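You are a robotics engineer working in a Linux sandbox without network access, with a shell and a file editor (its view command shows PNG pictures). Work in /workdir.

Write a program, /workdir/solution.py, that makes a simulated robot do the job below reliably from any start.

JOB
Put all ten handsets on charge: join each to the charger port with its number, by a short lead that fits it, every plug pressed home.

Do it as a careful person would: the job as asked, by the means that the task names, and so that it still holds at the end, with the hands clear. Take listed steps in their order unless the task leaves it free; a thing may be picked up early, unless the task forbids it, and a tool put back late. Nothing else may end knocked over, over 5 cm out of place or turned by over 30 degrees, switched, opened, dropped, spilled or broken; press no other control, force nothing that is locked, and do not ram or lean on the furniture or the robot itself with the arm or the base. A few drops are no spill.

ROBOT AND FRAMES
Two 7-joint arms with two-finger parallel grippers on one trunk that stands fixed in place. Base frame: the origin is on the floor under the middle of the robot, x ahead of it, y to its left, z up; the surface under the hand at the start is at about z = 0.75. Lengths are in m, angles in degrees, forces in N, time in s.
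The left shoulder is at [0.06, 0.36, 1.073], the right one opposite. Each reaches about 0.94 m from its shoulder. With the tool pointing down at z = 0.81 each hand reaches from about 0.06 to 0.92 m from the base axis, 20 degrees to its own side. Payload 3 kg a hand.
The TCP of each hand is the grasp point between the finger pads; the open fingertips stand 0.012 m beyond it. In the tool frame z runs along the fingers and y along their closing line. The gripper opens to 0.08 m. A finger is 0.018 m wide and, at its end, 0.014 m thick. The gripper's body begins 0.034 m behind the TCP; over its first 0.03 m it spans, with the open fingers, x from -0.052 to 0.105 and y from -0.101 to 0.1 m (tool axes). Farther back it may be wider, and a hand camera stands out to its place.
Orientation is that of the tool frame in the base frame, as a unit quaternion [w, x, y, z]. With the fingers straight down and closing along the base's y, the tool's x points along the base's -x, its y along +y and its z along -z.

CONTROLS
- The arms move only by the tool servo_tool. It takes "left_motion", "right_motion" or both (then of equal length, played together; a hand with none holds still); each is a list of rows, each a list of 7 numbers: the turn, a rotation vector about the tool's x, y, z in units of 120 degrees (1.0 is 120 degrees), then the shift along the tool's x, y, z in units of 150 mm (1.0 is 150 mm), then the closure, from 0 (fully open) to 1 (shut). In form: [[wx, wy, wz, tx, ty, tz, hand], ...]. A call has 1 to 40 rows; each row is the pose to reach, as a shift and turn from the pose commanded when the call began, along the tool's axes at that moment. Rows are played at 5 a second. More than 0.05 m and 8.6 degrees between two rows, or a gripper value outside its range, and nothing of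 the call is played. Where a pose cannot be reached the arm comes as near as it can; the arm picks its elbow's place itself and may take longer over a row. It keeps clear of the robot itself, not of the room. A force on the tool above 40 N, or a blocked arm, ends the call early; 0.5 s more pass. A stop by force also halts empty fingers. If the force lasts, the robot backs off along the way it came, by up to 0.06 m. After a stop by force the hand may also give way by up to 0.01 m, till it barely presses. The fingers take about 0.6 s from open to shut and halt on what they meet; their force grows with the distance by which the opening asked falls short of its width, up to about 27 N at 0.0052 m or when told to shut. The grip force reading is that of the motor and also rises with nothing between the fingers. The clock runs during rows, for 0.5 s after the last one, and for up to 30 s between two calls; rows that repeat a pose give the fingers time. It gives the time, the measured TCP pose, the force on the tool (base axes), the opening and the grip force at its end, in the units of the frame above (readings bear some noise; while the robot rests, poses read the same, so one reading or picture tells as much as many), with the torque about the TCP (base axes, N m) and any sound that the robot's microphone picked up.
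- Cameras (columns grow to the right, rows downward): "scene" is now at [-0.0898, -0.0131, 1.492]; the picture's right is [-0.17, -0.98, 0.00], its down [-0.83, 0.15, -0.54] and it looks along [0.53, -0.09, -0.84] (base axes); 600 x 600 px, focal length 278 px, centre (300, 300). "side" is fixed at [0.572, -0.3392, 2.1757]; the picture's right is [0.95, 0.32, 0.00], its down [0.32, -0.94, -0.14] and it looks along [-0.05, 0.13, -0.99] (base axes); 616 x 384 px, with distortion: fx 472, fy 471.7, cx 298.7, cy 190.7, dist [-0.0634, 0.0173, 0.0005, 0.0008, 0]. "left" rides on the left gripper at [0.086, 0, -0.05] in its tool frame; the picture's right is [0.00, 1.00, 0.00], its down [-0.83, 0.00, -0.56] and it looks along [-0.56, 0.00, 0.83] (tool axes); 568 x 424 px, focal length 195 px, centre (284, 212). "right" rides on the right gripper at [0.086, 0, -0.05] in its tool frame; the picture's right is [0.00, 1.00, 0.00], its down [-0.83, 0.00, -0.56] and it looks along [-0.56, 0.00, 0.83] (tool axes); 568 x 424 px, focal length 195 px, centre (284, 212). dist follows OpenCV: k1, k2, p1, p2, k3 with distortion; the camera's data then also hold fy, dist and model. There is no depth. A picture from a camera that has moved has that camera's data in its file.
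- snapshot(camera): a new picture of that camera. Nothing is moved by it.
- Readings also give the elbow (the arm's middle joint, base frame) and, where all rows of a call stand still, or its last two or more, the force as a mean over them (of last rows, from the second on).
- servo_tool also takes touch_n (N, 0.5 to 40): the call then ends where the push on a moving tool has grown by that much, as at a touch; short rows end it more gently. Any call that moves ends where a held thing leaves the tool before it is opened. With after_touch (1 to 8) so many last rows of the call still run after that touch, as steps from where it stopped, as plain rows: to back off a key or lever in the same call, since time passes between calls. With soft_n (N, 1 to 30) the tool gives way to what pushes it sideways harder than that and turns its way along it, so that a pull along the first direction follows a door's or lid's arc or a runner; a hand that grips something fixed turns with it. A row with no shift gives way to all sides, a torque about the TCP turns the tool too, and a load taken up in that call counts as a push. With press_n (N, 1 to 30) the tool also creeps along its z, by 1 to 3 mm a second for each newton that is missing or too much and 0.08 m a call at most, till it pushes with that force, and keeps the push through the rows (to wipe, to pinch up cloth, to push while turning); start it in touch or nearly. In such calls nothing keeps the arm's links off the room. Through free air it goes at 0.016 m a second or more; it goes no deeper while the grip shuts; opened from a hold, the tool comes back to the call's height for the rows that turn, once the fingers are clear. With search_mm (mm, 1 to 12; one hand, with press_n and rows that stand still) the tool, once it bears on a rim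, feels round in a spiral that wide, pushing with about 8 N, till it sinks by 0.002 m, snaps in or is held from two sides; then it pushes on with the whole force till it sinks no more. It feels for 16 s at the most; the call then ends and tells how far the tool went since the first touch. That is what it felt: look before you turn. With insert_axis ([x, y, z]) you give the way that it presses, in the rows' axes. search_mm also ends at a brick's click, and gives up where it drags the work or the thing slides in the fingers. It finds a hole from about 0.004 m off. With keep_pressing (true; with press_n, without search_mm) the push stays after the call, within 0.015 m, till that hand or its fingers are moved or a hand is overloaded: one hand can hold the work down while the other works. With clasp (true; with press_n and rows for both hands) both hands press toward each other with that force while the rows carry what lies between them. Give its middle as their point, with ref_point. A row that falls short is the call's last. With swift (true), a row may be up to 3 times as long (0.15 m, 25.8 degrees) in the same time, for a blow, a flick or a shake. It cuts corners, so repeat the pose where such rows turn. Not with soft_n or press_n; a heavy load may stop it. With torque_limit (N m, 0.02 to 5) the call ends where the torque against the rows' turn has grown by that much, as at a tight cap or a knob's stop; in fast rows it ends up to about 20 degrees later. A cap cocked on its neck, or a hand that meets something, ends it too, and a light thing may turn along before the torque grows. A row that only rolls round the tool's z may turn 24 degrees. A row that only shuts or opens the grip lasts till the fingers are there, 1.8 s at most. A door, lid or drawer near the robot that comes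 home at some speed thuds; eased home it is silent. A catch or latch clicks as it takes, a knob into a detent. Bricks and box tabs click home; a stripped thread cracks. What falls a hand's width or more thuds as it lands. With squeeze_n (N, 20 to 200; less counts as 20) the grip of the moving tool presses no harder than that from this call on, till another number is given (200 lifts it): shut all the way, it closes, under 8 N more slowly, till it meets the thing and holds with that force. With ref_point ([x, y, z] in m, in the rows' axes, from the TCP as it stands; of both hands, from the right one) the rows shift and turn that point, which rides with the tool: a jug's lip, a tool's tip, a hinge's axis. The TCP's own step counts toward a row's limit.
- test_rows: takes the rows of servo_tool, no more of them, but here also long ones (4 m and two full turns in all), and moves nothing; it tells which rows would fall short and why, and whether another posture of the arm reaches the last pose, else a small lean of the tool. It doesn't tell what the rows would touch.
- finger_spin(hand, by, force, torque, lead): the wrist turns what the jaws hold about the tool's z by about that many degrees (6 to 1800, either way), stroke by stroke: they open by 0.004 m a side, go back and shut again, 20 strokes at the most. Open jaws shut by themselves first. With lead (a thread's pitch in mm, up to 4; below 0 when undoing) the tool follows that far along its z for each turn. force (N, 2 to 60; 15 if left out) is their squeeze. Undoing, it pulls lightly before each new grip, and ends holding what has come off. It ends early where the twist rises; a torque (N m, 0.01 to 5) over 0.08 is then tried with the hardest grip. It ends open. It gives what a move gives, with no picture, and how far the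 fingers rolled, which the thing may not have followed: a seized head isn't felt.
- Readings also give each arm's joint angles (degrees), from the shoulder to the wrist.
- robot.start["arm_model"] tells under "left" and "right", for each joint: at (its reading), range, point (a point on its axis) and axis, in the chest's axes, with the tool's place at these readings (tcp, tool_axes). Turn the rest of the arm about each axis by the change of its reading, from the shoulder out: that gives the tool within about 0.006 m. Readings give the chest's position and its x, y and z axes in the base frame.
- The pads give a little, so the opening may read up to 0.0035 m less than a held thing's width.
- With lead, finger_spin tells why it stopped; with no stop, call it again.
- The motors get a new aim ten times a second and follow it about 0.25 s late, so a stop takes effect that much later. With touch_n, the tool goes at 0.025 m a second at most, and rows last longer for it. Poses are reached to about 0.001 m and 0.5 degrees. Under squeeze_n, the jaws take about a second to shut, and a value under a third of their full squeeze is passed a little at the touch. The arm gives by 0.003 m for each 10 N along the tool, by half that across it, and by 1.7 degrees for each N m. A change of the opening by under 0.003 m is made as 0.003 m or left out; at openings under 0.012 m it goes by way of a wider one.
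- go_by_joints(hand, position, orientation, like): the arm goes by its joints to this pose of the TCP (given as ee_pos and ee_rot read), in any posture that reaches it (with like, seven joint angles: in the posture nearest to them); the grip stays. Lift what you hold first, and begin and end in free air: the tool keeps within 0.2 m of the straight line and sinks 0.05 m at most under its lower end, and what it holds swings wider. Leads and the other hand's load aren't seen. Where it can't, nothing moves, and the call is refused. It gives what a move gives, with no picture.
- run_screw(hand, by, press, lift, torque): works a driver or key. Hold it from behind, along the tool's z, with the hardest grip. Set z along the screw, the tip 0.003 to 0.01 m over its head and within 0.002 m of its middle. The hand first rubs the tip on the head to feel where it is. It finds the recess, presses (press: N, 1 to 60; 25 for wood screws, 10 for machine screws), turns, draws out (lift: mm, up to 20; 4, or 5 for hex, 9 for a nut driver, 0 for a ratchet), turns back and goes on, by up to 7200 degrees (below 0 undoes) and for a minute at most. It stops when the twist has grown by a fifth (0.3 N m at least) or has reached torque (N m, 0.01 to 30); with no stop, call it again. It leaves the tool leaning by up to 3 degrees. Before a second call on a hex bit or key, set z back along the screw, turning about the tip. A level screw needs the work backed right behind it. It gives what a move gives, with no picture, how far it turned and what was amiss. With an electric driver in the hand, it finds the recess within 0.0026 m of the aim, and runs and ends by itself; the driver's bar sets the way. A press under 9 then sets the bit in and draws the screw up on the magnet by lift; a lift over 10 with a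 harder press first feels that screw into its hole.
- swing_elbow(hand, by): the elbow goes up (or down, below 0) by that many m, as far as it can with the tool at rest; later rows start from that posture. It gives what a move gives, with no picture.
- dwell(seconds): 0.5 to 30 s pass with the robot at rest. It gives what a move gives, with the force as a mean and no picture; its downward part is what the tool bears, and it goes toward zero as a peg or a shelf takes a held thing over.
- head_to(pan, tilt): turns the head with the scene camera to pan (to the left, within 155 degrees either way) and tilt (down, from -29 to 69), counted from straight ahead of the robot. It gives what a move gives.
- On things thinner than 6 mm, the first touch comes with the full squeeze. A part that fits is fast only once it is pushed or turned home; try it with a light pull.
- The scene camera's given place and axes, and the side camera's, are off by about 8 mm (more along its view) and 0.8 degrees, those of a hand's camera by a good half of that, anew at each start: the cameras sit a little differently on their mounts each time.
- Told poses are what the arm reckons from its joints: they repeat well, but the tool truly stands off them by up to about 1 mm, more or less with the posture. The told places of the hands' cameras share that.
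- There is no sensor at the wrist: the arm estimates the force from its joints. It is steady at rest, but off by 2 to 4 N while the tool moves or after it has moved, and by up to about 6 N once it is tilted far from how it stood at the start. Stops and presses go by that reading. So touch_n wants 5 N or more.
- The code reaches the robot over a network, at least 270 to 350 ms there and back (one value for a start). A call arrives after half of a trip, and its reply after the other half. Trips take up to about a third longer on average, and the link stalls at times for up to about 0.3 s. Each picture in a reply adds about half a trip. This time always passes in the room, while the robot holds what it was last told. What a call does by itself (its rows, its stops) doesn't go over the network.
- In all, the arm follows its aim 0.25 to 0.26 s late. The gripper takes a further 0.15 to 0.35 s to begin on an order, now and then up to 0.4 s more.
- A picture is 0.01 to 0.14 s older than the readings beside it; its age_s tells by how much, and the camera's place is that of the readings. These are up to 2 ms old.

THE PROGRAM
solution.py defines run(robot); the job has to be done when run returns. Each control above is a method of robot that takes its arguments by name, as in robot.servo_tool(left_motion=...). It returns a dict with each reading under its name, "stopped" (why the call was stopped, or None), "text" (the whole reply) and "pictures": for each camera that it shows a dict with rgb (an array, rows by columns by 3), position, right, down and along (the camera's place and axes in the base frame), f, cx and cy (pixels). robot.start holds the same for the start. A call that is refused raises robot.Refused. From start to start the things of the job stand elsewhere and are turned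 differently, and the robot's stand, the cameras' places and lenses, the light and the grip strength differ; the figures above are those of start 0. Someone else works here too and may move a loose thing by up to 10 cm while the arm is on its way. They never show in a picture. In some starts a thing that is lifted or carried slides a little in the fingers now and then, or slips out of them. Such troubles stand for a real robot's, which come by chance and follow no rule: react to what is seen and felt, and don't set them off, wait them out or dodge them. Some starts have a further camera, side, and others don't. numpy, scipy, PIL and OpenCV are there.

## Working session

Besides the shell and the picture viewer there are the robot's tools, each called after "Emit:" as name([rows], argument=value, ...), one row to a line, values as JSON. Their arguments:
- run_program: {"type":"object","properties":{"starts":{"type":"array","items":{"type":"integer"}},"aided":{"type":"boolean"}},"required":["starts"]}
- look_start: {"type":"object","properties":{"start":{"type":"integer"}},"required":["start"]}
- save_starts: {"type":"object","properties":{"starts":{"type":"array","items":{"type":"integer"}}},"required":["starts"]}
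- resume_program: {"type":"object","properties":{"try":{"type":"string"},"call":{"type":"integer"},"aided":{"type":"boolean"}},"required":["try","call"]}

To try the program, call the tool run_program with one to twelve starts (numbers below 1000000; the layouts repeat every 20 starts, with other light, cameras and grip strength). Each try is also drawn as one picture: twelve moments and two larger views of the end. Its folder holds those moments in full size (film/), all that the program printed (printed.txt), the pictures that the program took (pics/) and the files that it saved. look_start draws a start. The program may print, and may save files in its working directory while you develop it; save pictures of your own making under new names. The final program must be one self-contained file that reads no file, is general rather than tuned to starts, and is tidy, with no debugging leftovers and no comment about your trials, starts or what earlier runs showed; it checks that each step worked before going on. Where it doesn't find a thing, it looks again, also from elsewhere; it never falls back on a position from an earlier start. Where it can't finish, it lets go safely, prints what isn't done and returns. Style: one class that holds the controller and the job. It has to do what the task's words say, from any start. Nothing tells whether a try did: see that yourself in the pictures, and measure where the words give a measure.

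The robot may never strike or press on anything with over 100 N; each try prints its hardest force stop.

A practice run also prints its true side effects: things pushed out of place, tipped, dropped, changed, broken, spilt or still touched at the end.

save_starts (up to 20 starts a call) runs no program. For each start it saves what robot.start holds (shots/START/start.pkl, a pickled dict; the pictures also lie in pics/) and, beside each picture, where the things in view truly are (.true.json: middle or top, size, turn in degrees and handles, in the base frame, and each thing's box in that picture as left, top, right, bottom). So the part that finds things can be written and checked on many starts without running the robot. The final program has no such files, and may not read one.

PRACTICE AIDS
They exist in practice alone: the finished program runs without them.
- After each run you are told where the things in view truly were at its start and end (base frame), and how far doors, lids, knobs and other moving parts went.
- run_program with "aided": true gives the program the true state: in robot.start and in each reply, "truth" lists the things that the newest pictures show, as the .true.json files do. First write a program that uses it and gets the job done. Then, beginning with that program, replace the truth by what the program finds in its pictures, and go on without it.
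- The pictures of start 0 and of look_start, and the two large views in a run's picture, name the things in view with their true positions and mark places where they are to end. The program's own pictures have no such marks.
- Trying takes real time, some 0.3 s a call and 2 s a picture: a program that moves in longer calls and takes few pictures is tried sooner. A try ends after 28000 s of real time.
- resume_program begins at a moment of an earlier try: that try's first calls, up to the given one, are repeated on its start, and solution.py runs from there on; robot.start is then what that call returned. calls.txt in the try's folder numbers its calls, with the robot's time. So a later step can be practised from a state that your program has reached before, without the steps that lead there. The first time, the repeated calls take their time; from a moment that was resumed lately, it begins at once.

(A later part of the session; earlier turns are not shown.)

```bash
cd /workdir; sed -n 1,350p src/e_job.py
```

```text
    # ------------------------------------------------------------ finding and taking plugs

    def plugs_in(self, view, low, high, shapes, least=0.6):
        """The plugs that a view shows on the bench between two corners (u, v)."""
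        corners = np.array([self.place(u, v, 0) for u in (low[0], high[0]) for v in (low[1], high[1])])
        plan = plan_view(view, corners.min(0), corners.max(0), TABLE + 0.004, 0.001)
        points = self.local(plan.points.reshape(-1, 3))
        bench = (points[:, 0] > FRONT) & (points[:, 0] < BACK - 0.006) & (points[:, 1] > RIGHT + 0.006) & (points[:, 1] < LEFT)
        bench &= ~hidden(self.local(view.p), points, np.vstack([STATION, STANDING_PLUGS]))
        plan.seen &= bench.reshape(plan.seen.shape)
        if plan.seen.mean() < 0.05:
            return []
        mark_leads(plan)
        plugs = [plug for plug in find_plugs(plan, shapes, min(least, 0.5)) if plug.score > least + 0.09 * plug.on_edge]
        for plug in plugs:
            points = covered(plug)
            u, v, _ = self.local(points).T
            plug.covered = points[(u < 0.01) | (abs(v - CORD) > 0.008)]
        return plugs

    def scan(self, zone, search=0):
        """Look at a zone of the bench; each further search looks from somewhere else, and takes poorer matches."""
        hand, (u, v, z), lean, low, high = ZONES[zone]
        eye = self.place(u + (0, 0.02, -0.02)[search], v + (0, -0.06, 0.06)[search], z)
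        self.opening[hand] = PINCH
        self.travel(hand, self.within_reach(hand, camera_pose(eye, 180, lean)))
        self.loose[zone] = self.plugs_in(self.look(hand), low, high, shapes_of(COLOURS), 0.6 - 0.07 * search)
        self.changed.discard(zone)
        return self.loose[zone]

    def others(self, plug):
        """The known plugs of other leads than this one's."""
        return [other for plugs in self.loose.values() for other in plugs if not one_lead(plug, other)]

    def disturb(self, points):
        """Note that leads near these points may have been moved."""
        spots = self.local(points)[:, :2]
        self.changed |= {zone for zone, (*_, low, high) in ZONES.items()
                         if ((spots > np.array(low) - 0.02) & (spots < np.array(high) + 0.02)).all(1).any()}

    def forget(self, plug):
        """Note that a plug's lead is taken from where it lay."""
        ends = [plug] + [end for plugs in self.loose.values() for end in plugs if one_lead(plug, end)]
        self.loose = {zone: [p for p in plugs if all(np.linalg.norm(p.middle - end.middle) > 0.01 for end in ends)]
                      for zone, plugs in self.loose.items()}
        self.disturb(course(plug))

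    def look_closely(self, hand, plug, grip):
        """Bring the hand over a grip and find its plug anew from there, if that shows from there."""
        self.tried.append((plug, grip.pose))
        self.opening[hand] = PINCH
        self.travel(hand, raised(grip.pose, 0.075))
        self.tried[-1] = plug, None
        view, spot = self.look(hand), self.local(plug.middle)[:2]
        plugs = self.plugs_in(view, spot - 0.16, spot + 0.16, shapes_of([plug.colour]), min(0.5, plug.score - 0.1))
        plugs = [p for p in plugs if np.linalg.norm(p.middle - plug.middle) < 0.015]
        ends = plug.middle + np.outer([-0.03, 0.025], heading(plug.yaw))
        if not plugs and sample(view.clear, project(view, ends)).all():
            raise Setback('the plug is not where it was seen')
        return plugs[0] if plugs and plugs[0].score > 0.6 else plug

    def standing_plugs(self):
        """Boxes round the plugs that are in their ports and sockets."""
        boxes = [[[-0.01, slot.v - 0.006, 0], [0.01, slot.v + 0.006, 0.82]] for slot in self.slots if slot.ends_in]
        boxes += [[[0.068, slot.v - 0.006, 0], [0.086, slot.v + 0.006, slot.socket[2] + 0.033]]
                  for slot in self.slots if slot.ends_in == 2]
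        return np.reshape(boxes, (-1, 2, 3))

    def strain(self, hand, pose):
        """0 for a pose that the arm takes with ease, more near a joint's end, a wall or the station, infinite
        where it can't take it."""
        found = posture(self.arms[hand], pose)
        if found is None or gap(self.local(found.wrist[None]), WALLS) < 0.075:
            return np.inf
        q, limits = found.angles, self.arms[hand].limits
        spare = np.minimum(q - limits[:, 0], limits[:, 1] - q) - [0, 0, 0, 5, 0, 0, 0]
        spare = min(spare.min(), q[3] - 22, 300 * self.elbow_room(found.elbow))
        room = gap(self.local(found.forearm), np.vstack([STATION, self.standing_plugs()])) - FOREARM_RADIUS
        return np.inf if spare < 3 or room < 0 else max(0, 12 - spare) / 10 + max(0, 0.02 - room) / 0.012

    def crowding(self, pose, opening=PINCH):
        """0 where a hand has room, more near the station or a finished lead, infinite where it would strike."""
        p, R = pose
        body, fingers = (self.local(p + points @ R.T) for points in (HAND_POINTS, finger_points(opening)))
        fixed = np.vstack([STATION, WALLS])
        room = gap(body, fixed)
        if body[:, 2].min() < TABLE + 0.01 or room < 0.005 or gap(fingers, fixed) < 0.003:
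            return np.inf
        if gap(body, self.standing_plugs()) < 0.003:
            return np.inf
        loops = [[[-0.012, slot.v - 0.03, 0], [0.09, slot.v + 0.03, 0.98]] for slot in self.slots if slot.ends_in == 2]
        return max(0, 0.018 - room) / 0.006 + max(0, 0.025 - gap(body, np.reshape(loops, (-1, 2, 3)))) / 0.02

    def trouble(self, hand, pose, top, opening=PINCH):
        """How awkward it is to bring a hand straight down to pose from the height top; infinite where it can't."""
        cost = self.crowding(pose, opening)
        return cost + (cost < np.inf and max(self.strain(hand, at_height(pose, z)) for z in (pose[0][2], 0.87, top)))

    def misses(self, plug):
        return sum(np.linalg.norm(plug.middle - other.middle) < 0.015 for other, _ in self.tried)

    def misgiving(self, plug, grip):
        """The cost of what lies under the fingers, and of having tried this grip before."""
        p, R = grip.pose
        return clutter(plug.plan, grip) + 3 * sum(np.linalg.norm(p - pose[0]) < 0.008 and angle_between(R, pose[1]) < 7
                                                  for _, pose in self.tried if pose)

    def plan_pick(self, hand, plug, top):
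        """The cost of the grip that a plug can be passed on from (the front of its body, camera ahead), and that grip."""
        options = []
        for skew in (0, -12, 12, -24, 24):
            grip = pinch_at(plug.face + heading(plug.yaw + skew) * GRIP_AHEAD, plug.yaw, PLUGS[plug.kind][1] / 2, skew=skew)
            options.append((abs(skew) / 12 + self.misgiving(plug, grip) + self.trouble(hand, grip.pose, top), grip))
        return min(options, key=lambda option: option[0])

    def plan_pinch(self, hands, plug, toward=0, length=0.22, near=None):
        """The cheapest of all grips on a plug or on this length of its cable, to lay it down pointing toward the
        left (1) or right (-1): (cost, hand, grip). Only upright fingers hold a cable."""
        skews = [0, -20, 20, -40, 40]
        options = [((skew / 28) ** 2 + abs(lean) / 25 + lift / 0.002,
                    pinch_at(plug.middle, plug.yaw, PLUGS[plug.kind][1] / 2, side, skew, lean, lift))
                   for side, skew, lean, lift in grid([0, 180], skews + [-52, 52, -62, 62], [0, -12, 10, 18, -28], [0, 0.003])
                   if not lift or abs(lean) < 15 and plug.kind != 'white']
        options += [(4 + len(self.tried) + 0.05 * i + (skew / 28) ** 2 + abs(lean) / 5,
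                     pinch_at(np.r_[plug.cable[i, :2], 0], plug.cable[i, 2] + 180, 0.0035, side, skew, lean))
                    for i in range(3, min(len(plug.cable) - 2, int(length / CABLE_STEP)), 2)
                    for side, skew, lean in grid([0, 180], skews + [-55, 55, -69, 69], [0, -10, 10])]
        if near:
            options = [(cost + angle_between(near.pose[1], grip.pose[1]) / 45, grip) for cost, grip in options]
        best = np.inf, None, None
        for cost, grip in sorted(options, key=lambda option: option[0]):
            if cost >= best[0]:
                break
            cost += self.misgiving(plug, grip)
            for hand in hands:
                # Each wrist lays a lead down best with its camera toward its own side.
                total = cost + 1.5 * (SIDE[hand] * toward * heading(grip.side)[0] < 0)
                total += 0.3 * (SIDE[hand] * self.local(grip.pose[0])[1] < 0)
                if total < best[0]:
                    total += self.trouble(hand, grip.pose, CARRY, grip.opening)
                    best = min(best, (total, hand, grip), key=lambda option: option[0])
        return best

    def pinch(self, hand, plug, grip):
        """Lower the hand to a grip on the bench, and shut it."""
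        pose = grip.pose
        self.tried[-1] = plug, pose
        self.opening[hand] = grip.opening
        way = route(self.arms[hand], self.pose(hand), [], raised(pose, 0.075))
        if len(way) > 4:        # a long turn down here would sweep through the finished leads
            self.travel(hand, way[-1])
            way = []
        self.move({hand: way + [(*raised(pose, 0.02), 0.025)]})
        self.move({hand: [(*raised(pose, 0.003), 0.004), (*pose, 0.002)]}, touch_n=14)
        if np.linalg.norm(self.pose(hand)[0] - pose[0]) > 0.004:
            raise Setback('the fingers did not get down to the bench')
        if self.grip(hand, 0) < 0.0004:
            raise Setback('the fingers shut on nothing')

    def grasp(self, plug, toward, length=0.22):
        """Take hold of a plug or its cable in any way; gives the hand and its grip."""
        cost, hand, grip = self.plan_pinch(HANDS, plug, toward, length)
        if grip:
            seen = self.look_closely(hand, plug, grip)
            new_cost, _, new_grip = self.plan_pinch([hand], seen, toward, length, grip)
            if new_cost < cost + 3 or np.linalg.norm(seen.middle - plug.middle) > 0.004:
                plug, grip = seen, new_grip
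        if grip is None:
            raise Setback('the lead cannot be reached as it lies')
        self.pinch(hand, plug, grip)
        return hand, grip

    def pick(self, hand, plug, top):
        """Take a plug by the front of its body, ready to be passed on; False where a close look shows no room."""
        kind = plug.kind
        plug = self.look_closely(hand, plug, self.plan_pick(hand, plug, top)[1])
        cost, grip = self.plan_pick(hand, plug, top)
        if cost > 8:
            return False
        self.pinch(hand, plug, grip)
        (p, R), width = self.pose(hand), self.width(hand)
        _, broad, thick, *_ = PLUGS[kind]
        rolled = max(0, width + PAD_GIVE - broad)       # onto its corners, a plug is wider and stands higher
        height = thick + 2.4 * rolled if by_edges(kind, width) else broad
        face = np.array([R[:, 0] @ (plug.face - p), 0, p[2] - TABLE - height / 2])
        self.held[hand] = Thing(kind=kind, face=face, along=X, width=width)
        askew = kind == 'wide' and thick + 0.0005 < width < broad - 0.002
        if askew or not holds(kind, width):
            raise Setback('the plug does not lie squarely in the fingers')
        return True

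    def check_hold(self, hand):
        if abs(self.width(hand) - self.held[hand].width) > 0.0015:
            raise Setback('the plug has slipped')

    # ------------------------------------------------------------ carrying leads

    def drawing_way(self, hand):
        """The rising way that draws a lead out from under another, as far as the arm can follow it: beside the
        station outward and forward, before it toward the middle."""
        p, R = self.pose(hand)
        u, v, z = self.local(p)
        lane = np.sign(v) * np.clip(abs(v), 0.31, 0.38)
        beside = u > 0.03 or u > -0.06 and abs(v) > 0.22
        corners = np.array([(u, v), (u, lane), (min(u, -0.04), lane)] if beside else [(u, v), (STRIP, 0.8 * v), (STRIP, -v)])
        gone = np.r_[0, np.cumsum(np.linalg.norm(np.diff(corners, axis=0), axis=1))]
        poses = [(self.place(*(np.interp(s, gone, column) for column in corners.T), z + 0.035 + 0.9 * s), R)
                 for s in np.arange(0.03, 0.28, 0.03)]
        return list(takewhile(lambda pose: self.strain(hand, pose) < 0.8, poses))

    def tangled(self, plug):
        """Whether another lead may lie across this one. Lifted on the spot, it would take that one along."""
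        return len(plug.covered) or any(other.colour == plug.colour and contact(plug, other) for other in self.others(plug))

    def carry_to_front(self, hand, pose, tangled=False):
        """Lift a lead and bring it round the station to a pose in front."""
        arm = self.arms[hand]
        way = [(*raised(self.pose(hand), 0.035), 0.015), *(self.drawing_way(hand) if tangled else [])]
        u, v, _ = self.local(way[-1][0])
        start, via = at_height(way[-1], CARRY), []
        if u > -0.06:
            aside = max(np.sign(v) * max(abs(v), 0.29), RIGHT + 0.14)
            start, via = (self.place(min(u, BACK - 0.14), aside, CARRY), start[1]), [self.place(STRIP, aside, CARRY)]
        way.append((*at_height(way[-1], max(way[-1][0][2], 0.99)), 0.035))

        def arched(near):       # the arm folds up too tightly unless it passes high before its own shoulder
            arch = min(0.41 - np.linalg.norm((near[0] - arm.points[0])[:2]), np.linalg.norm(near[0] - pose[0]))
            return raised(near, np.clip(arch, 0, 0.08))

        way.append((*arched(start), 0.04))
        turned_first = start[0], tool(tilt_and_yaw(arm, pose)[3])
        turn, rest = np.diff([tilt_and_yaw(arm, near)[3] for near in (start, turned_first, pose)])
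        if SIDE[hand] * start[0][1] > 0.25 and abs(turn) > 60 and abs(rest) < 1:
            self.move({hand: way})      # a long turn before the shoulder would swing the elbow out to the wall
            way, start = [], turned_first
            self.swing_to(hand, arched(start))
        self.move({hand: way + [(*arched(near), 0.04) for near in route(arm, start, via, pose, 0.035)]})
        self.raise_elbow(hand)

    def plan_laying(self, hand, grip, spots, lying, rise, picker=None):
        """Where a hand begins and ends laying a lead down: at the cheapest of the spots (cost, point, heading) that
        is clear of the points lying there and that the picker can get at, from so far over and beside it."""
        options = [(cost + max(0, 0.06 - distances(point[None], lying)[0]) / 0.01 + abs(lean - grip.lean) / 30,
                    point, yaw, lean) for cost, point, yaw in spots for lean in sorted({0, grip.lean})]
        best = np.inf, None, None
        for cost, point, yaw, lean in sorted(options, key=lambda option: option[0]):
            if cost >= best[0]:
                break
            end = raised(pinch_pose(point, yaw + grip.side, lean), 0.002 + grip.lift + 0.00035 * abs(lean - grip.lean))
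            start = min(((end[0] + rise, tool(yaw + grip.side + turn, lean)) for turn in (0, -25, 25)),
                        key=lambda pose: self.strain(hand, pose))
            cost += self.trouble(hand, end, 0.8) + self.strain(hand, start)
            cost += min(3, self.strain(hand, (end[0] + rise / 2, end[1])))
            if picker:
                cost += min(8, self.trouble(picker, pinch_pose(point + heading(yaw) * 0.02, yaw, 0), CARRY))
            best = min(best, (cost, start, end), key=lambda option: option[0])
        if best[1] is None:
            raise Setback('there is no place to lay the lead')
        return best[1:]

    def lay_down(self, hand, end):
        self.move({hand: route(self.arms[hand], self.pose(hand), [], raised(end, 0.02), 0.03)})
        with suppress(Setback):     # the lead may meet the bench early
            self.move({hand: [(*end, 0.005)]}, touch_n=14)
        self.grip(hand, self.width(hand) + 0.013)

    def plan_drag(self, hand, pose, plug, lying):
        """The shift that draws a lead along the bench to where there is room at its plug, keeping it clear of the
        points lying there, of the station and of the bench's edge."""
        def cost(shift):
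            swept = np.vstack([course(plug)[::2] + shift * share for share in (0.4, 0.7, 1, 1)])
            u, v, z = self.local(swept).T
            return (max(0, gap(self.local(plug.middle[None] + shift), ROOMY)) / 0.02 + np.linalg.norm(shift) / 0.15
                    + min(3, (distances(swept, lying) < 0.015).sum() / 8) + 8 * (gap(np.c_[u, v, z], STATION) < 0.004)
                    + max(0, FRONT + 0.03 - u.min(), v.max() - LEFT) / 0.008)

        def trouble(shift):
            poses = [(pose[0] + shift * share, pose[1]) for share in (0.25, 0.5, 0.75, 1)]
            return max(self.crowding(p, 0.016) for p in poses) / 2 + 2 * max(self.strain(hand, p) for p in poses[1::2])

        shifts = grid(np.arange(-0.2, 0.16, 0.025), np.arange(-0.2, 0.21, 0.025), [0])
        _, best = cheapest([(cost(shift), shift) for shift in shifts if 0.045 < np.linalg.norm(shift) < 0.22], trouble)
        if best is None:
            raise Setback('there is no room to draw the lead out')
        return best[0]

    def fetch(self, plug, picker):
        """Bring a lead to the front of the station and lay it along the charger, the wide plug toward the picker's
        side. A lead that is held by its cable, or by a plug's corners, is just drawn some way along the bench."""
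        wide = plug.kind == 'wide'
        toward = SIDE[picker] if wide else -np.sign(self.local(plug.middle)[1])
        hand, grip = self.grasp(plug, toward)
        lying, tangled = np.vstack([np.zeros((0, 3)), *map(course, self.others(plug))]), self.tangled(plug)
        self.forget(plug)
        if not 0.0045 < self.width(hand) < 0.019:
            p, R = raised(self.pose(hand), 0.02)
            shift = self.plan_drag(hand, (p, R), plug, lying)
            self.move({hand: [(p, R, 0.01), (p + shift, R, 0.025), (p + shift - Z * 0.012, R)]}, strict=False)
            self.grip(hand, self.width(hand) + 0.014)
            point = plug.middle + shift
            self.disturb(course(plug) + shift)
        else:
            spots = [(abs(turn) / 50 + abs(v - toward * (0.05 if wide else 0.15)) / 0.3,
                      self.place(-0.125, v, 0), self.yaw + toward * (95 + turn))
                     for v, turn in grid(np.arange(-0.17, 0.3, 0.025), [0, 20, -25]) if v - toward * 0.3 < LEFT]
            rise = self.place(0.025, -toward * 0.2, CARRY - 0.045 - TABLE) - self.origin
            start, end = self.plan_laying(hand, grip, spots, lying, rise, wide and picker)
            self.carry_to_front(hand, start, tangled)
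            self.lay_down(hand, end)
            far_end = end[0] - heading(self.yaw + 90) * toward * 0.25
            point = self.place(STRIP, 0.1, 0) if wide else far_end
            self.disturb(np.array([end[0], far_end]))
        spot = self.local(point)[:2]
        self.scan(min(ZONES, key=lambda zone: np.linalg.norm(spot - np.mean(ZONES[zone][3:], 0))))

    def take_lead(self, hand, colour):
        """End with the wide plug of a lead of this colour in the hand; gives whether that lay tangled.
        On edge, the two plugs of a lead look much alike, so such a plug is first laid down anew."""
        for fetches in range(8):
            plug = self.choose_plug(colour)
            ready = plug.kind == 'wide' and (fetches > 1 or not plug.on_edge)
            if ready and self.plan_pick(hand, plug, CARRY)[0] < 3 + 0.5 * fetches and self.pick(hand, plug, CARRY):
                tangled = self.tangled(plug)
                self.forget(plug)
                return tangled
            self.fetch(plug, hand)
        raise Setback('no lead could be laid ready')

    def rank(self, plug):
        """Leads are taken from the front to the back: sooner where they lie in the way of the work or on top of a
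        black lead, which is wanted early, and later where they lie under another or were tried in vain."""
        ends = [end for plugs in self.loose.values() for end in plugs if one_lead(plug, end)]
        u, v, _ = self.local(np.vstack([course(end) for end in (plug, *ends)])).T
        before, beside = ((u < -0.02) & (v > -0.11) & (v < 0.17)).any(), u[1] < -0.02 and v[1] > 0
        on_black = any(other.colour == 'black' and (distances(other.covered, course(plug)) < 0.005).any()
                       for other in self.others(plug))
        unready = plug.kind != 'wide' or plug.on_edge
        small_ones = sum(other.kind != 'wide' for other, _ in self.tried)
        return (u[1] - max(0.7 * before, 0.15 * beside, 0.3 * on_black) + 0.5 * (len(plug.covered) > 0)
                + (0.25 if before else 0.8) * unready + 0.3 * max(0, self.misses(plug) - 1)
                + 0.9 * small_ones * (plug.kind != 'wide') + 3 * max(0, 0.65 - plug.score))

    def choose_plug(self, colour):
        """A plug of this colour that a hand can get at, from a fresh look."""
        for search in range(3):
            for _ in range(len(ZONES) + 1):
                seen = [(self.rank(plug), zone, plug) for zone, plugs in self.loose.items() for plug in plugs
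                        if plug.colour == colour]
                seen += [(0.3 if zone in self.loose and zone != 'front' else -1, zone, None)
```

```bash
cd /workdir; sed -n 351,700p src/e_job.py; cat src/z_run.py
```

```text
                         for zone in ZONES if zone in self.changed]
                for _, zone, plug in sorted(seen, key=lambda entry: entry[0]):
                    if zone in self.changed:
                        self.scan(zone, search)
                        break
                    if self.plan_pinch(HANDS, plug)[0] < 15 + 5 * search:
                        return plug
                else:
                    break
            self.loose, self.changed = {}, set(ZONES)
        raise Setback(f'no loose {colour} lead was found')

    # ------------------------------------------------------------ plugging in

    def plan_meeting(self, giver, options):
        """The giver's pose for the cheapest of the options (cost, place, heading and downward slope of its plug)."""
        held, taker, best = self.held[giver], OTHER[giver], (np.inf, None)
        for cost, point, yaw, slope in sorted(options, key=lambda option: option[0]):
            if cost >= best[0]:
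                break
            R = tool(yaw, slope)
            pose = point - R @ held.face, R
            approach = taking_way(pose, held)
            for hand, near in ((taker, approach[-1][:2]), (taker, approach[0]), (giver, pose)):
                cost += self.crowding(near) + 3 * self.strain(hand, near) if cost < best[0] else 0
            best = min(best, (cost, pose), key=lambda option: option[0])
        if best[1] is None:
            raise Setback('the hands have no room to meet')
        return best[1]

    def shut_squarely(self, hand, kind):
        """Shut the fingers along a plug that the other hand holds; gives their opening. The cable's twist may have
        rolled a narrow plug onto its corners, which widens the grip: a second grip, turned, then tells how far."""
        p, R = self.pose(hand)
        turns, openings = [0], [self.grip(hand, 0)]
        while kind == 'white' and len(turns) < 4 and (len(turns) == 2 or openings[-1] > PLUGS[kind][1] - 0.0002):
            turns.append(likely_roll(kind, turns, openings) if len(turns) > 1 else -40)
            self.grip(hand, 0.022)
            self.move({hand: [turned((p, R), p, R[:, 2], turns[-1])]})
            openings.append(self.grip(hand, 0))
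        return openings[-1]

    def hand_over(self, giver):
        """Pass the plug to the other hand, whose fingers then lie along it."""
        taker, held = OTHER[giver], self.held[giver]
        self.check_hold(giver)
        waiting, *approach, last = taking_way(self.pose(giver), held)
        self.opening[taker] = PINCH
        self.swing_to(taker, self.within_reach(taker, at_height(waiting, max(waiting[0][2], HIGH))))
        self.move({taker: [waiting, *approach]})
        self.move({taker: [last]}, touch_n=10)
        self.check_hold(giver)
        width = self.shut_squarely(taker, held.kind)
        if not holds(held.kind, width) or held.kind == 'wide' and by_edges('wide', width):
            raise Setback('the plug was not taken over')
        (p, R), (q, S) = self.pose(giver), self.pose(taker)
        self.held[taker] = Thing(kind=held.kind, face=S.T @ (p + R @ held.face - q) * [1, 0, 1],
                                 along=unit(S.T @ R[:, 0] * [1, 0, 1]), width=width)
        self.held[giver], self.tried = None, []
        self.grip(giver, PINCH)
        away = p + R @ [0.025, 0, -0.06], R
        self.move({giver: [(p + R @ [0.015, 0, -0.01], R, 0.015), away, raised(away, 0.08)]}, strict=False)
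        self.check_hold(taker)
        self.park(giver)

    def press(self, hand, poses, **how):
        """Press the held plug straight down through these poses; gives how far a search let it sink, and whether
        that came to an end by itself."""
        reply = self.call('servo_tool', **{hand + '_motion': [self.row(hand, *pose) for pose in poses]},
                          insert_axis=(-self.pose(hand)[1][2]).tolist(), **how)
        if not reply['stopped']:        # the hand's aim still lies below it, by as much as the arm gave
            self.move({hand: [raised(self.pose(hand), 0.0004 * self.state[hand + '_force'][2])]})
        went = re.search(r'first touch.*\[.*,(.*)\]', reply['text'])
        return -float(went.group(1)) if went else 0.0, bool(reply['stopped'])

    def press_home(self, hand, hole, yaw):
        """Feel the held plug into the hole under it and press it till it snaps. One that jams on the way has slipped
        round between the pads: where the hole was felt tells how far, and it is rocked about that lean. A search
        that runs out may have crept in unnoticed. Where no hole is felt, the next attempt allows for another slip."""
        held, snaps = self.held[hand], self.heard['snap']
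        tip, guesses = PLUGS[held.kind][3], list(SLIPS)
        for attempt in range(len(SLIPS)):
            slip = guesses.pop(0)
            self.check_hold(hand)
            seated = upright(held, hole, self.yaw + yaw, slip)
            self.move({hand: [(*raised(seated, tip + 0.008), 0.006)]})
            sunk, noticed = self.press(hand, [self.pose(hand)] * 10, press_n=10 if attempt else 20, search_mm=5)
            p, R = self.pose(hand) if noticed else at_height(seated, self.pose(hand)[0][2])
            off = seated[0] - p
            if self.heard['snap'] == snaps and sunk > 0.0015 and off[2] < 0.007 and abs(off @ R[:, 1]) < 0.0045:
                felt = np.clip(np.degrees(off @ heading(self.yaw + yaw) / TIP_LEVER), -14, 14)
                leans = np.r_[0, felt / 2, felt + 6 * np.sin(np.linspace(0, 2 * np.pi, 13))]
                self.move({hand: [(p, R, 0.003)]})
                self.press(hand, [turned((p, R), hole, R[:, 1], -lean) for lean in leans], press_n=22)
                if abs(felt) > 4:
                    guesses.insert(0, slip + felt)
            if self.heard['snap'] > snaps:
                return
            self.move({hand: [(*at_height(self.pose(hand), seated[0][2] + tip + 0.012), 0.005)]})
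        raise Setback('the plug did not go home')

    def let_go(self, hand, back=0.0, aside=0.0):
        """Open the fingers round a seated plug, draw them back from its cable by so much, and lift them away,
        on the way going so far to the left."""
        self.held[hand] = None
        self.grip(hand, 0.026)
        p, R = self.pose(hand)
        p, up, left = p - R[:, 0] * back, -R[:, 2], heading(self.yaw + 90) * aside
        clear = min([(p + left + up * 0.14, R), (p + left + Z * 0.14, R)], key=lambda pose: self.strain(hand, pose) > 0.6)
        way = [(p + up * 0.003, R, 0.01), (p + up * 0.04, R, 0.012)] + [(p + left + up * 0.055, R, 0.012)] * bool(aside)
        self.move({hand: way + [(*clear, 0.03)]}, strict=False)

    def leave_port(self, hand, slot):
        """Let go of a wide plug. The cable of a tall handset next to it can slide behind the block on the gripper's
        back, and would be torn out on the way up: so the hand leaves toward the other side."""
        tall = [other.number - slot.number for other in self.slots if other.ends_in == 2 and other.colour == 'white']
        self.let_go(hand, aside=0.07 * ((1 in tall) - (-1 in tall)))

    def trailing_way(self, hand, slot, held, u=-0.09):
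        """The poses by which a hand trails its lead along the bench, from u, and brings the wide plug over a port."""
        way = [min((upright(held, self.place(du, slot.v + dv, z), self.yaw + 180, slip) for slip in (0, -10, -20)),
                   key=lambda pose: self.strain(hand, pose))
               for du, dv, z in ((u, 0.16, 1.03), (u / 2 - 0.02, 0.085, 0.925), (-0.04, 0.01, 0.82))]
        return way + [upright(held, slot.port + Z * 0.02, self.yaw + 180)]

    def taker(self, slot):
        """The hand that brings a wide plug to this slot's port: the left one, unless that is a strain on it."""
        def effort(hand):
            way = [min(3, self.strain(hand, pose)) for pose in self.trailing_way(hand, slot, wide_hold())]
            return 2 * self.strain(hand, upright(wide_hold(), slot.port, self.yaw + 180)) + np.mean(way)

        return min(HANDS, key=lambda hand: effort(hand) + 0.3 * (hand == 'right'))

    def seat_wide(self, hand, slot, u=-0.09):
        """Trail the held lead along the bench, from u, and press its wide plug into the port."""
        start, *trail, over = self.trailing_way(hand, slot, self.held[hand], u)
        self.move({hand: route(self.arms[hand], self.pose(hand), [], start, 0.03)})
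        self.raise_elbow(hand)
        self.move({hand: [(*pose, 0.025) for pose in trail] + [(*over, 0.015)]})
        self.press_home(hand, slot.port, 180)
        slot.ends_in, slot.grip = 1, self.held[hand].width
        self.leave_port(hand, slot)

    def plug_in_wide(self, slot):
        giver = OTHER[self.taker(slot)]
        tangled, side = self.take_lead(giver, slot.colour), SIDE[giver]
        options = [(abs(u + 0.1) / 0.03 + abs(y) / 0.05, self.place(u, 0, CARRY - 0.03) * [1, 0, 1] + Y * side * y,
                    side * 90, 45) for u, y in grid([-0.125, -0.1, -0.075], [0.06, 0.03, 0, -0.03])]
        self.carry_to_front(giver, self.plan_meeting(giver, options), tangled)
        self.hand_over(giver)
        self.seat_wide(OTHER[giver], slot)

    def lay_anew(self, slot, u):
        """Pull the wide plug out again and put it back, so that the lead's free end comes to lie elsewhere.
        It takes a deep grip, or the pull draws the plug out of the fingers. These come from the front: from above
        they would fold the cable down into the grip."""
        hand, held = self.taker(slot), wide_hold(0.005)
        p, R = upright(held, slot.port, self.yaw + 180)
        before = p - heading(self.yaw) * 0.045 + Z * 0.003
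        self.opening[hand] = 0.024
        self.travel(hand, self.within_reach(hand, (before + Z * 0.12, R)))
        self.move({hand: [(before, R, 0.02)]}, strict=False)
        self.move({hand: [(p, R, 0.005)]}, touch_n=14)
        held.width = self.grip(hand, 0)
        if not PLUGS['wide'][2] - 0.0016 < held.width < slot.grip + 0.0004:
            slot.ends_in = int(held.width > 0.0004)
            self.leave_port(hand, slot)
            raise Setback('the wide plug was not caught cleanly')
        slot.ends_in, self.held[hand], self.tried = 0, held, []
        self.heard['pop'] -= 1      # this one is meant
        start, middle, *_ = self.trailing_way(hand, slot, held, u)
        self.move({hand: [(p + Z * 0.03, R, 0.004), (*middle, 0.012), (*raised(start, 0.06), 0.03)]})
        self.seat_wide(hand, slot, u)

    def lay_out(self, slot, plug):
        """Move the free end of a lead in its port to a clear spot where it can be picked up."""
        marked = plug.plan.points[::3, ::3][plug.plan.marks[::3, ::3, 2] > 0.7]
        lying = marked[distances(marked, course(plug)) > 0.012]
        spots = [(abs(u + 0.115) / 0.05 + abs(v - 0.12) / 0.08 + abs(yaw - 105) / 50, self.place(u, slot.v + v, 0), self.yaw + yaw)
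                 for u, v, yaw in grid([-0.15, -0.125, -0.1, -0.075], [0.04, 0.08, 0.12, 0.16], [85, 105, 130])
                 if np.hypot(u, v) < 0.185]
        hand, grip = self.grasp(plug, 1, 0.04)
        start, end = self.plan_laying(hand, grip, spots, lying, Z * 0.05, 'left')
        lifted = raised(self.pose(hand), 0.05)
        self.move({hand: [(*lifted, 0.015)] + route(self.arms[hand], lifted, [], start, 0.025)})
        self.lay_down(hand, end)

    def find_free_end(self, slot):
        """The small plug of the lead in this slot's port, or None. Other leads may lie about there."""
        def doubt(plug):
            known = any(np.linalg.norm(plug.middle - p.middle) < 0.006 for plugs in self.loose.values() for p in plugs)
            loose = any((distances(course(plug), course(p)) < 0.004).sum() > 10 for p in seen if p.kind == 'wide')
            inward = (plug.face - slot.port) @ heading(plug.yaw) < 0
            return distances(slot.port[None], course(plug))[0] + 0.1 * inward + 0.15 * known + 0.3 * loose

        shapes = [(slot.colour, False, slot.colour), (slot.colour, True, slot.colour), ('wide', False, slot.colour)]
        for u, v in ((-0.12, 0.1), (-0.12, -0.03), (-0.1, 0.2)):
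            self.opening['left'] = PINCH
            self.travel('left', self.within_reach('left', camera_pose(self.place(u, slot.v + v, 1.03), 180, -20)))
            seen = self.plugs_in(self.look('left'), (FRONT, slot.v - 0.25), (0.05, slot.v + 0.3), shapes)
            ends = [p for p in seen if p.kind != 'wide' and np.linalg.norm(p.face - slot.port) < 0.29 and doubt(p) < 0.25]
            if ends:
                return min(ends, key=lambda plug: doubt(plug) - 0.3 * plug.score)
        return None

    def take_free_end(self, slot):
        for u in (None, None, -0.115, None, -0.065, None):
            plug = self.find_free_end(slot)
            if plug and self.plan_pick('left', plug, 0.9)[0] + 3 * self.misses(plug) < 6 and self.pick('left', plug, 0.9):
                return
            if plug and u is None and self.plan_pinch(HANDS, plug, 1, 0.04)[0] < 18:
                self.lay_out(slot, plug)
            else:
                self.lay_anew(slot, u or -0.09)
        raise Setback('the free end does not come to lie within reach')

    def meetings_near(self, slot):
        """Where a lead that is held by its port may change hands, with slack and its cable in line."""
        options = []
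        for u, v, z, yaw, slope in grid([-0.12, -0.09, -0.06], [0.07, 0.1], [0.88, 0.91, 0.94], [90, 105, 120, 135], [45, 60]):
            span = np.linalg.norm([u, v, z - PORT_Z - 0.032] - tool(yaw, slope)[:, 0] * 0.032)
            askew = abs(np.degrees(np.arctan2(v, u)) - yaw)
            if span < 0.185:
                options.append((span / 0.03 + askew / 40 + slope / 30, self.place(u, slot.v + v, z), self.yaw + yaw, slope))
        return options

    def plug_in_small(self, slot):
        self.take_free_end(slot)
        start = raised(self.pose('left'), 0.04)
        meeting = self.plan_meeting('left', self.meetings_near(slot))
        self.move({'left': [(*start, 0.015)] + route(self.arms['left'], start, [], meeting, 0.03)})
        self.hand_over('left')
        arm, held = self.arms['right'], self.held['right']
        yaw = 270 if slot.colour == 'white' and by_edges('white', held.width) else 180
        over = upright(held, self.place(-0.02, slot.v + 0.03, 0.945), self.yaw + max(yaw, 240))
        end = upright(held, np.r_[slot.socket[:2], 0.935], self.yaw + yaw)
        self.move({'right': route(arm, self.pose('right'), [], over, 0.03) + route(arm, over, [], end, 0.03)})
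        self.press_home('right', slot.socket, yaw)
        slot.ends_in = 2
        self.let_go('right', back=0.016)

    # ------------------------------------------------------------ the job

    def set_down(self, hand, slot):
        """Lay what the hand holds on the bench in front of the charger. A plug that points along the fingers is let
        go aslant, with the cable hanging from the lower side: it could catch on a finger otherwise."""
        arm, held, side = self.arms[hand], self.held[hand], SIDE[hand]
        passed_on = held and held.along[2] > 0.5
        toward = 1 if slot.ends_in else -side if passed_on else side
        point = self.place(-0.125, slot.v + 0.12, 0) if slot.ends_in else self.place(STRIP, 0, 0) * X + Y * toward * 0.05
        ends = ([(point + Z * 0.82, tool(side * yaw, lean)) for lean in (45, 30, 15) for yaw in (90, 65)] if passed_on
                else [raised(pinch_pose(point, side * yaw, 0), 0.004) for yaw in (100, 130)])
        end = min(ends, key=lambda pose: self.strain(hand, pose))
        top = raised(end, 0.05) if slot.ends_in else at_height((end[0] - Y * toward * 0.18, end[1]), CARRY - 0.02)
        if passed_on or slot.ends_in:
            start = raised(self.pose(hand), 0.03)
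            u, v, z = self.local(start[0])
            via = [self.place(-0.07, v + 0.04, max(z, 0.9))] if u > -0.04 else []
            self.move({hand: [(*start, 0.01)] + route(arm, start, via, top, 0.025)}, strict=False)
        else:
            self.carry_to_front(hand, top)
        self.lay_down(hand, end)
        self.grip(hand, OPEN if passed_on else PINCH)

    def recover(self, slot):
        """After a setback: put down what is held, and take both hands out of the way."""
        for hand in sorted(HANDS, key=lambda hand: self.held[hand] is not None):
            with suppress(Setback):
                if self.opening[hand] == 0 and self.width(hand) > 0.001 and self.pose(hand)[0][2] > TABLE + 0.03:
                    if self.held[hand] or not self.held[OTHER[hand]]:
                        self.set_down(hand, slot)
            self.held[hand] = None
            with suppress(Setback):
                self.grip(hand, max(self.opening[hand], 0.026))
                p, R = self.pose(hand)
                if p[2] < 1.3:
                    self.move({hand: [(p - R[:, 2] * 0.09, R, 0.02)]}, strict=False)
            with suppress(Setback):
                self.park(hand)
        self.changed = set(ZONES)

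    def inspect(self):
        """A plug was heard to come out: look which hole is empty again."""
        views = []
        for hand, v in (('right', -0.15), ('right', -0.05), ('left', 0.05), ('left', 0.15)):
            self.opening[hand] = PINCH
            pose = at_height(camera_pose(self.place(0.03, v, 0), 180, -15), HIGH)
            self.travel(hand, self.within_reach(hand, pose))
            views.append(self.look(hand))
        return views

    def order(self):
        """From the right, but each handset after the lower ones near it: its plug would be in the hand's way."""
        waiting, order = self.slots[::-1], []
        while waiting:
            order.append(next(slot for slot in waiting if not any(
                abs(other.number - slot.number) <= 2 and other.socket[2] < slot.socket[2] - 0.01 for other in waiting)))
            waiting = [slot for slot in waiting if slot is not order[-1]]
        return order

    def connect(self, slot):
        for _ in range(6):
            try:
                if slot.ends_in == 0:
                    self.plug_in_wide(slot)
                if slot.ends_in == 1:
                    self.plug_in_small(slot)
                return
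            except Setback as setback:
                print(f'handset {slot.number}: {setback}')
                self.recover(slot)

    def work(self):
        for _ in range(3):
            try:
                self.survey()
                break
            except Setback as setback:
                print(f'survey: {setback}')
        for _ in range(2):
            for slot in self.order():
                if slot.ends_in < 2:
                    self.connect(slot)
        for hand in HANDS:
            with suppress(Setback):
                self.park(hand)
        done = [slot.number for slot in self.slots if slot.ends_in == 2]
        missing = [number for number in range(1, COUNT + 1) if number not in done]
        print(f'Not on charge: handsets {missing}.' if missing else 'All handsets are on charge.')


def run(robot):
    ChargingJob(robot).work()
```

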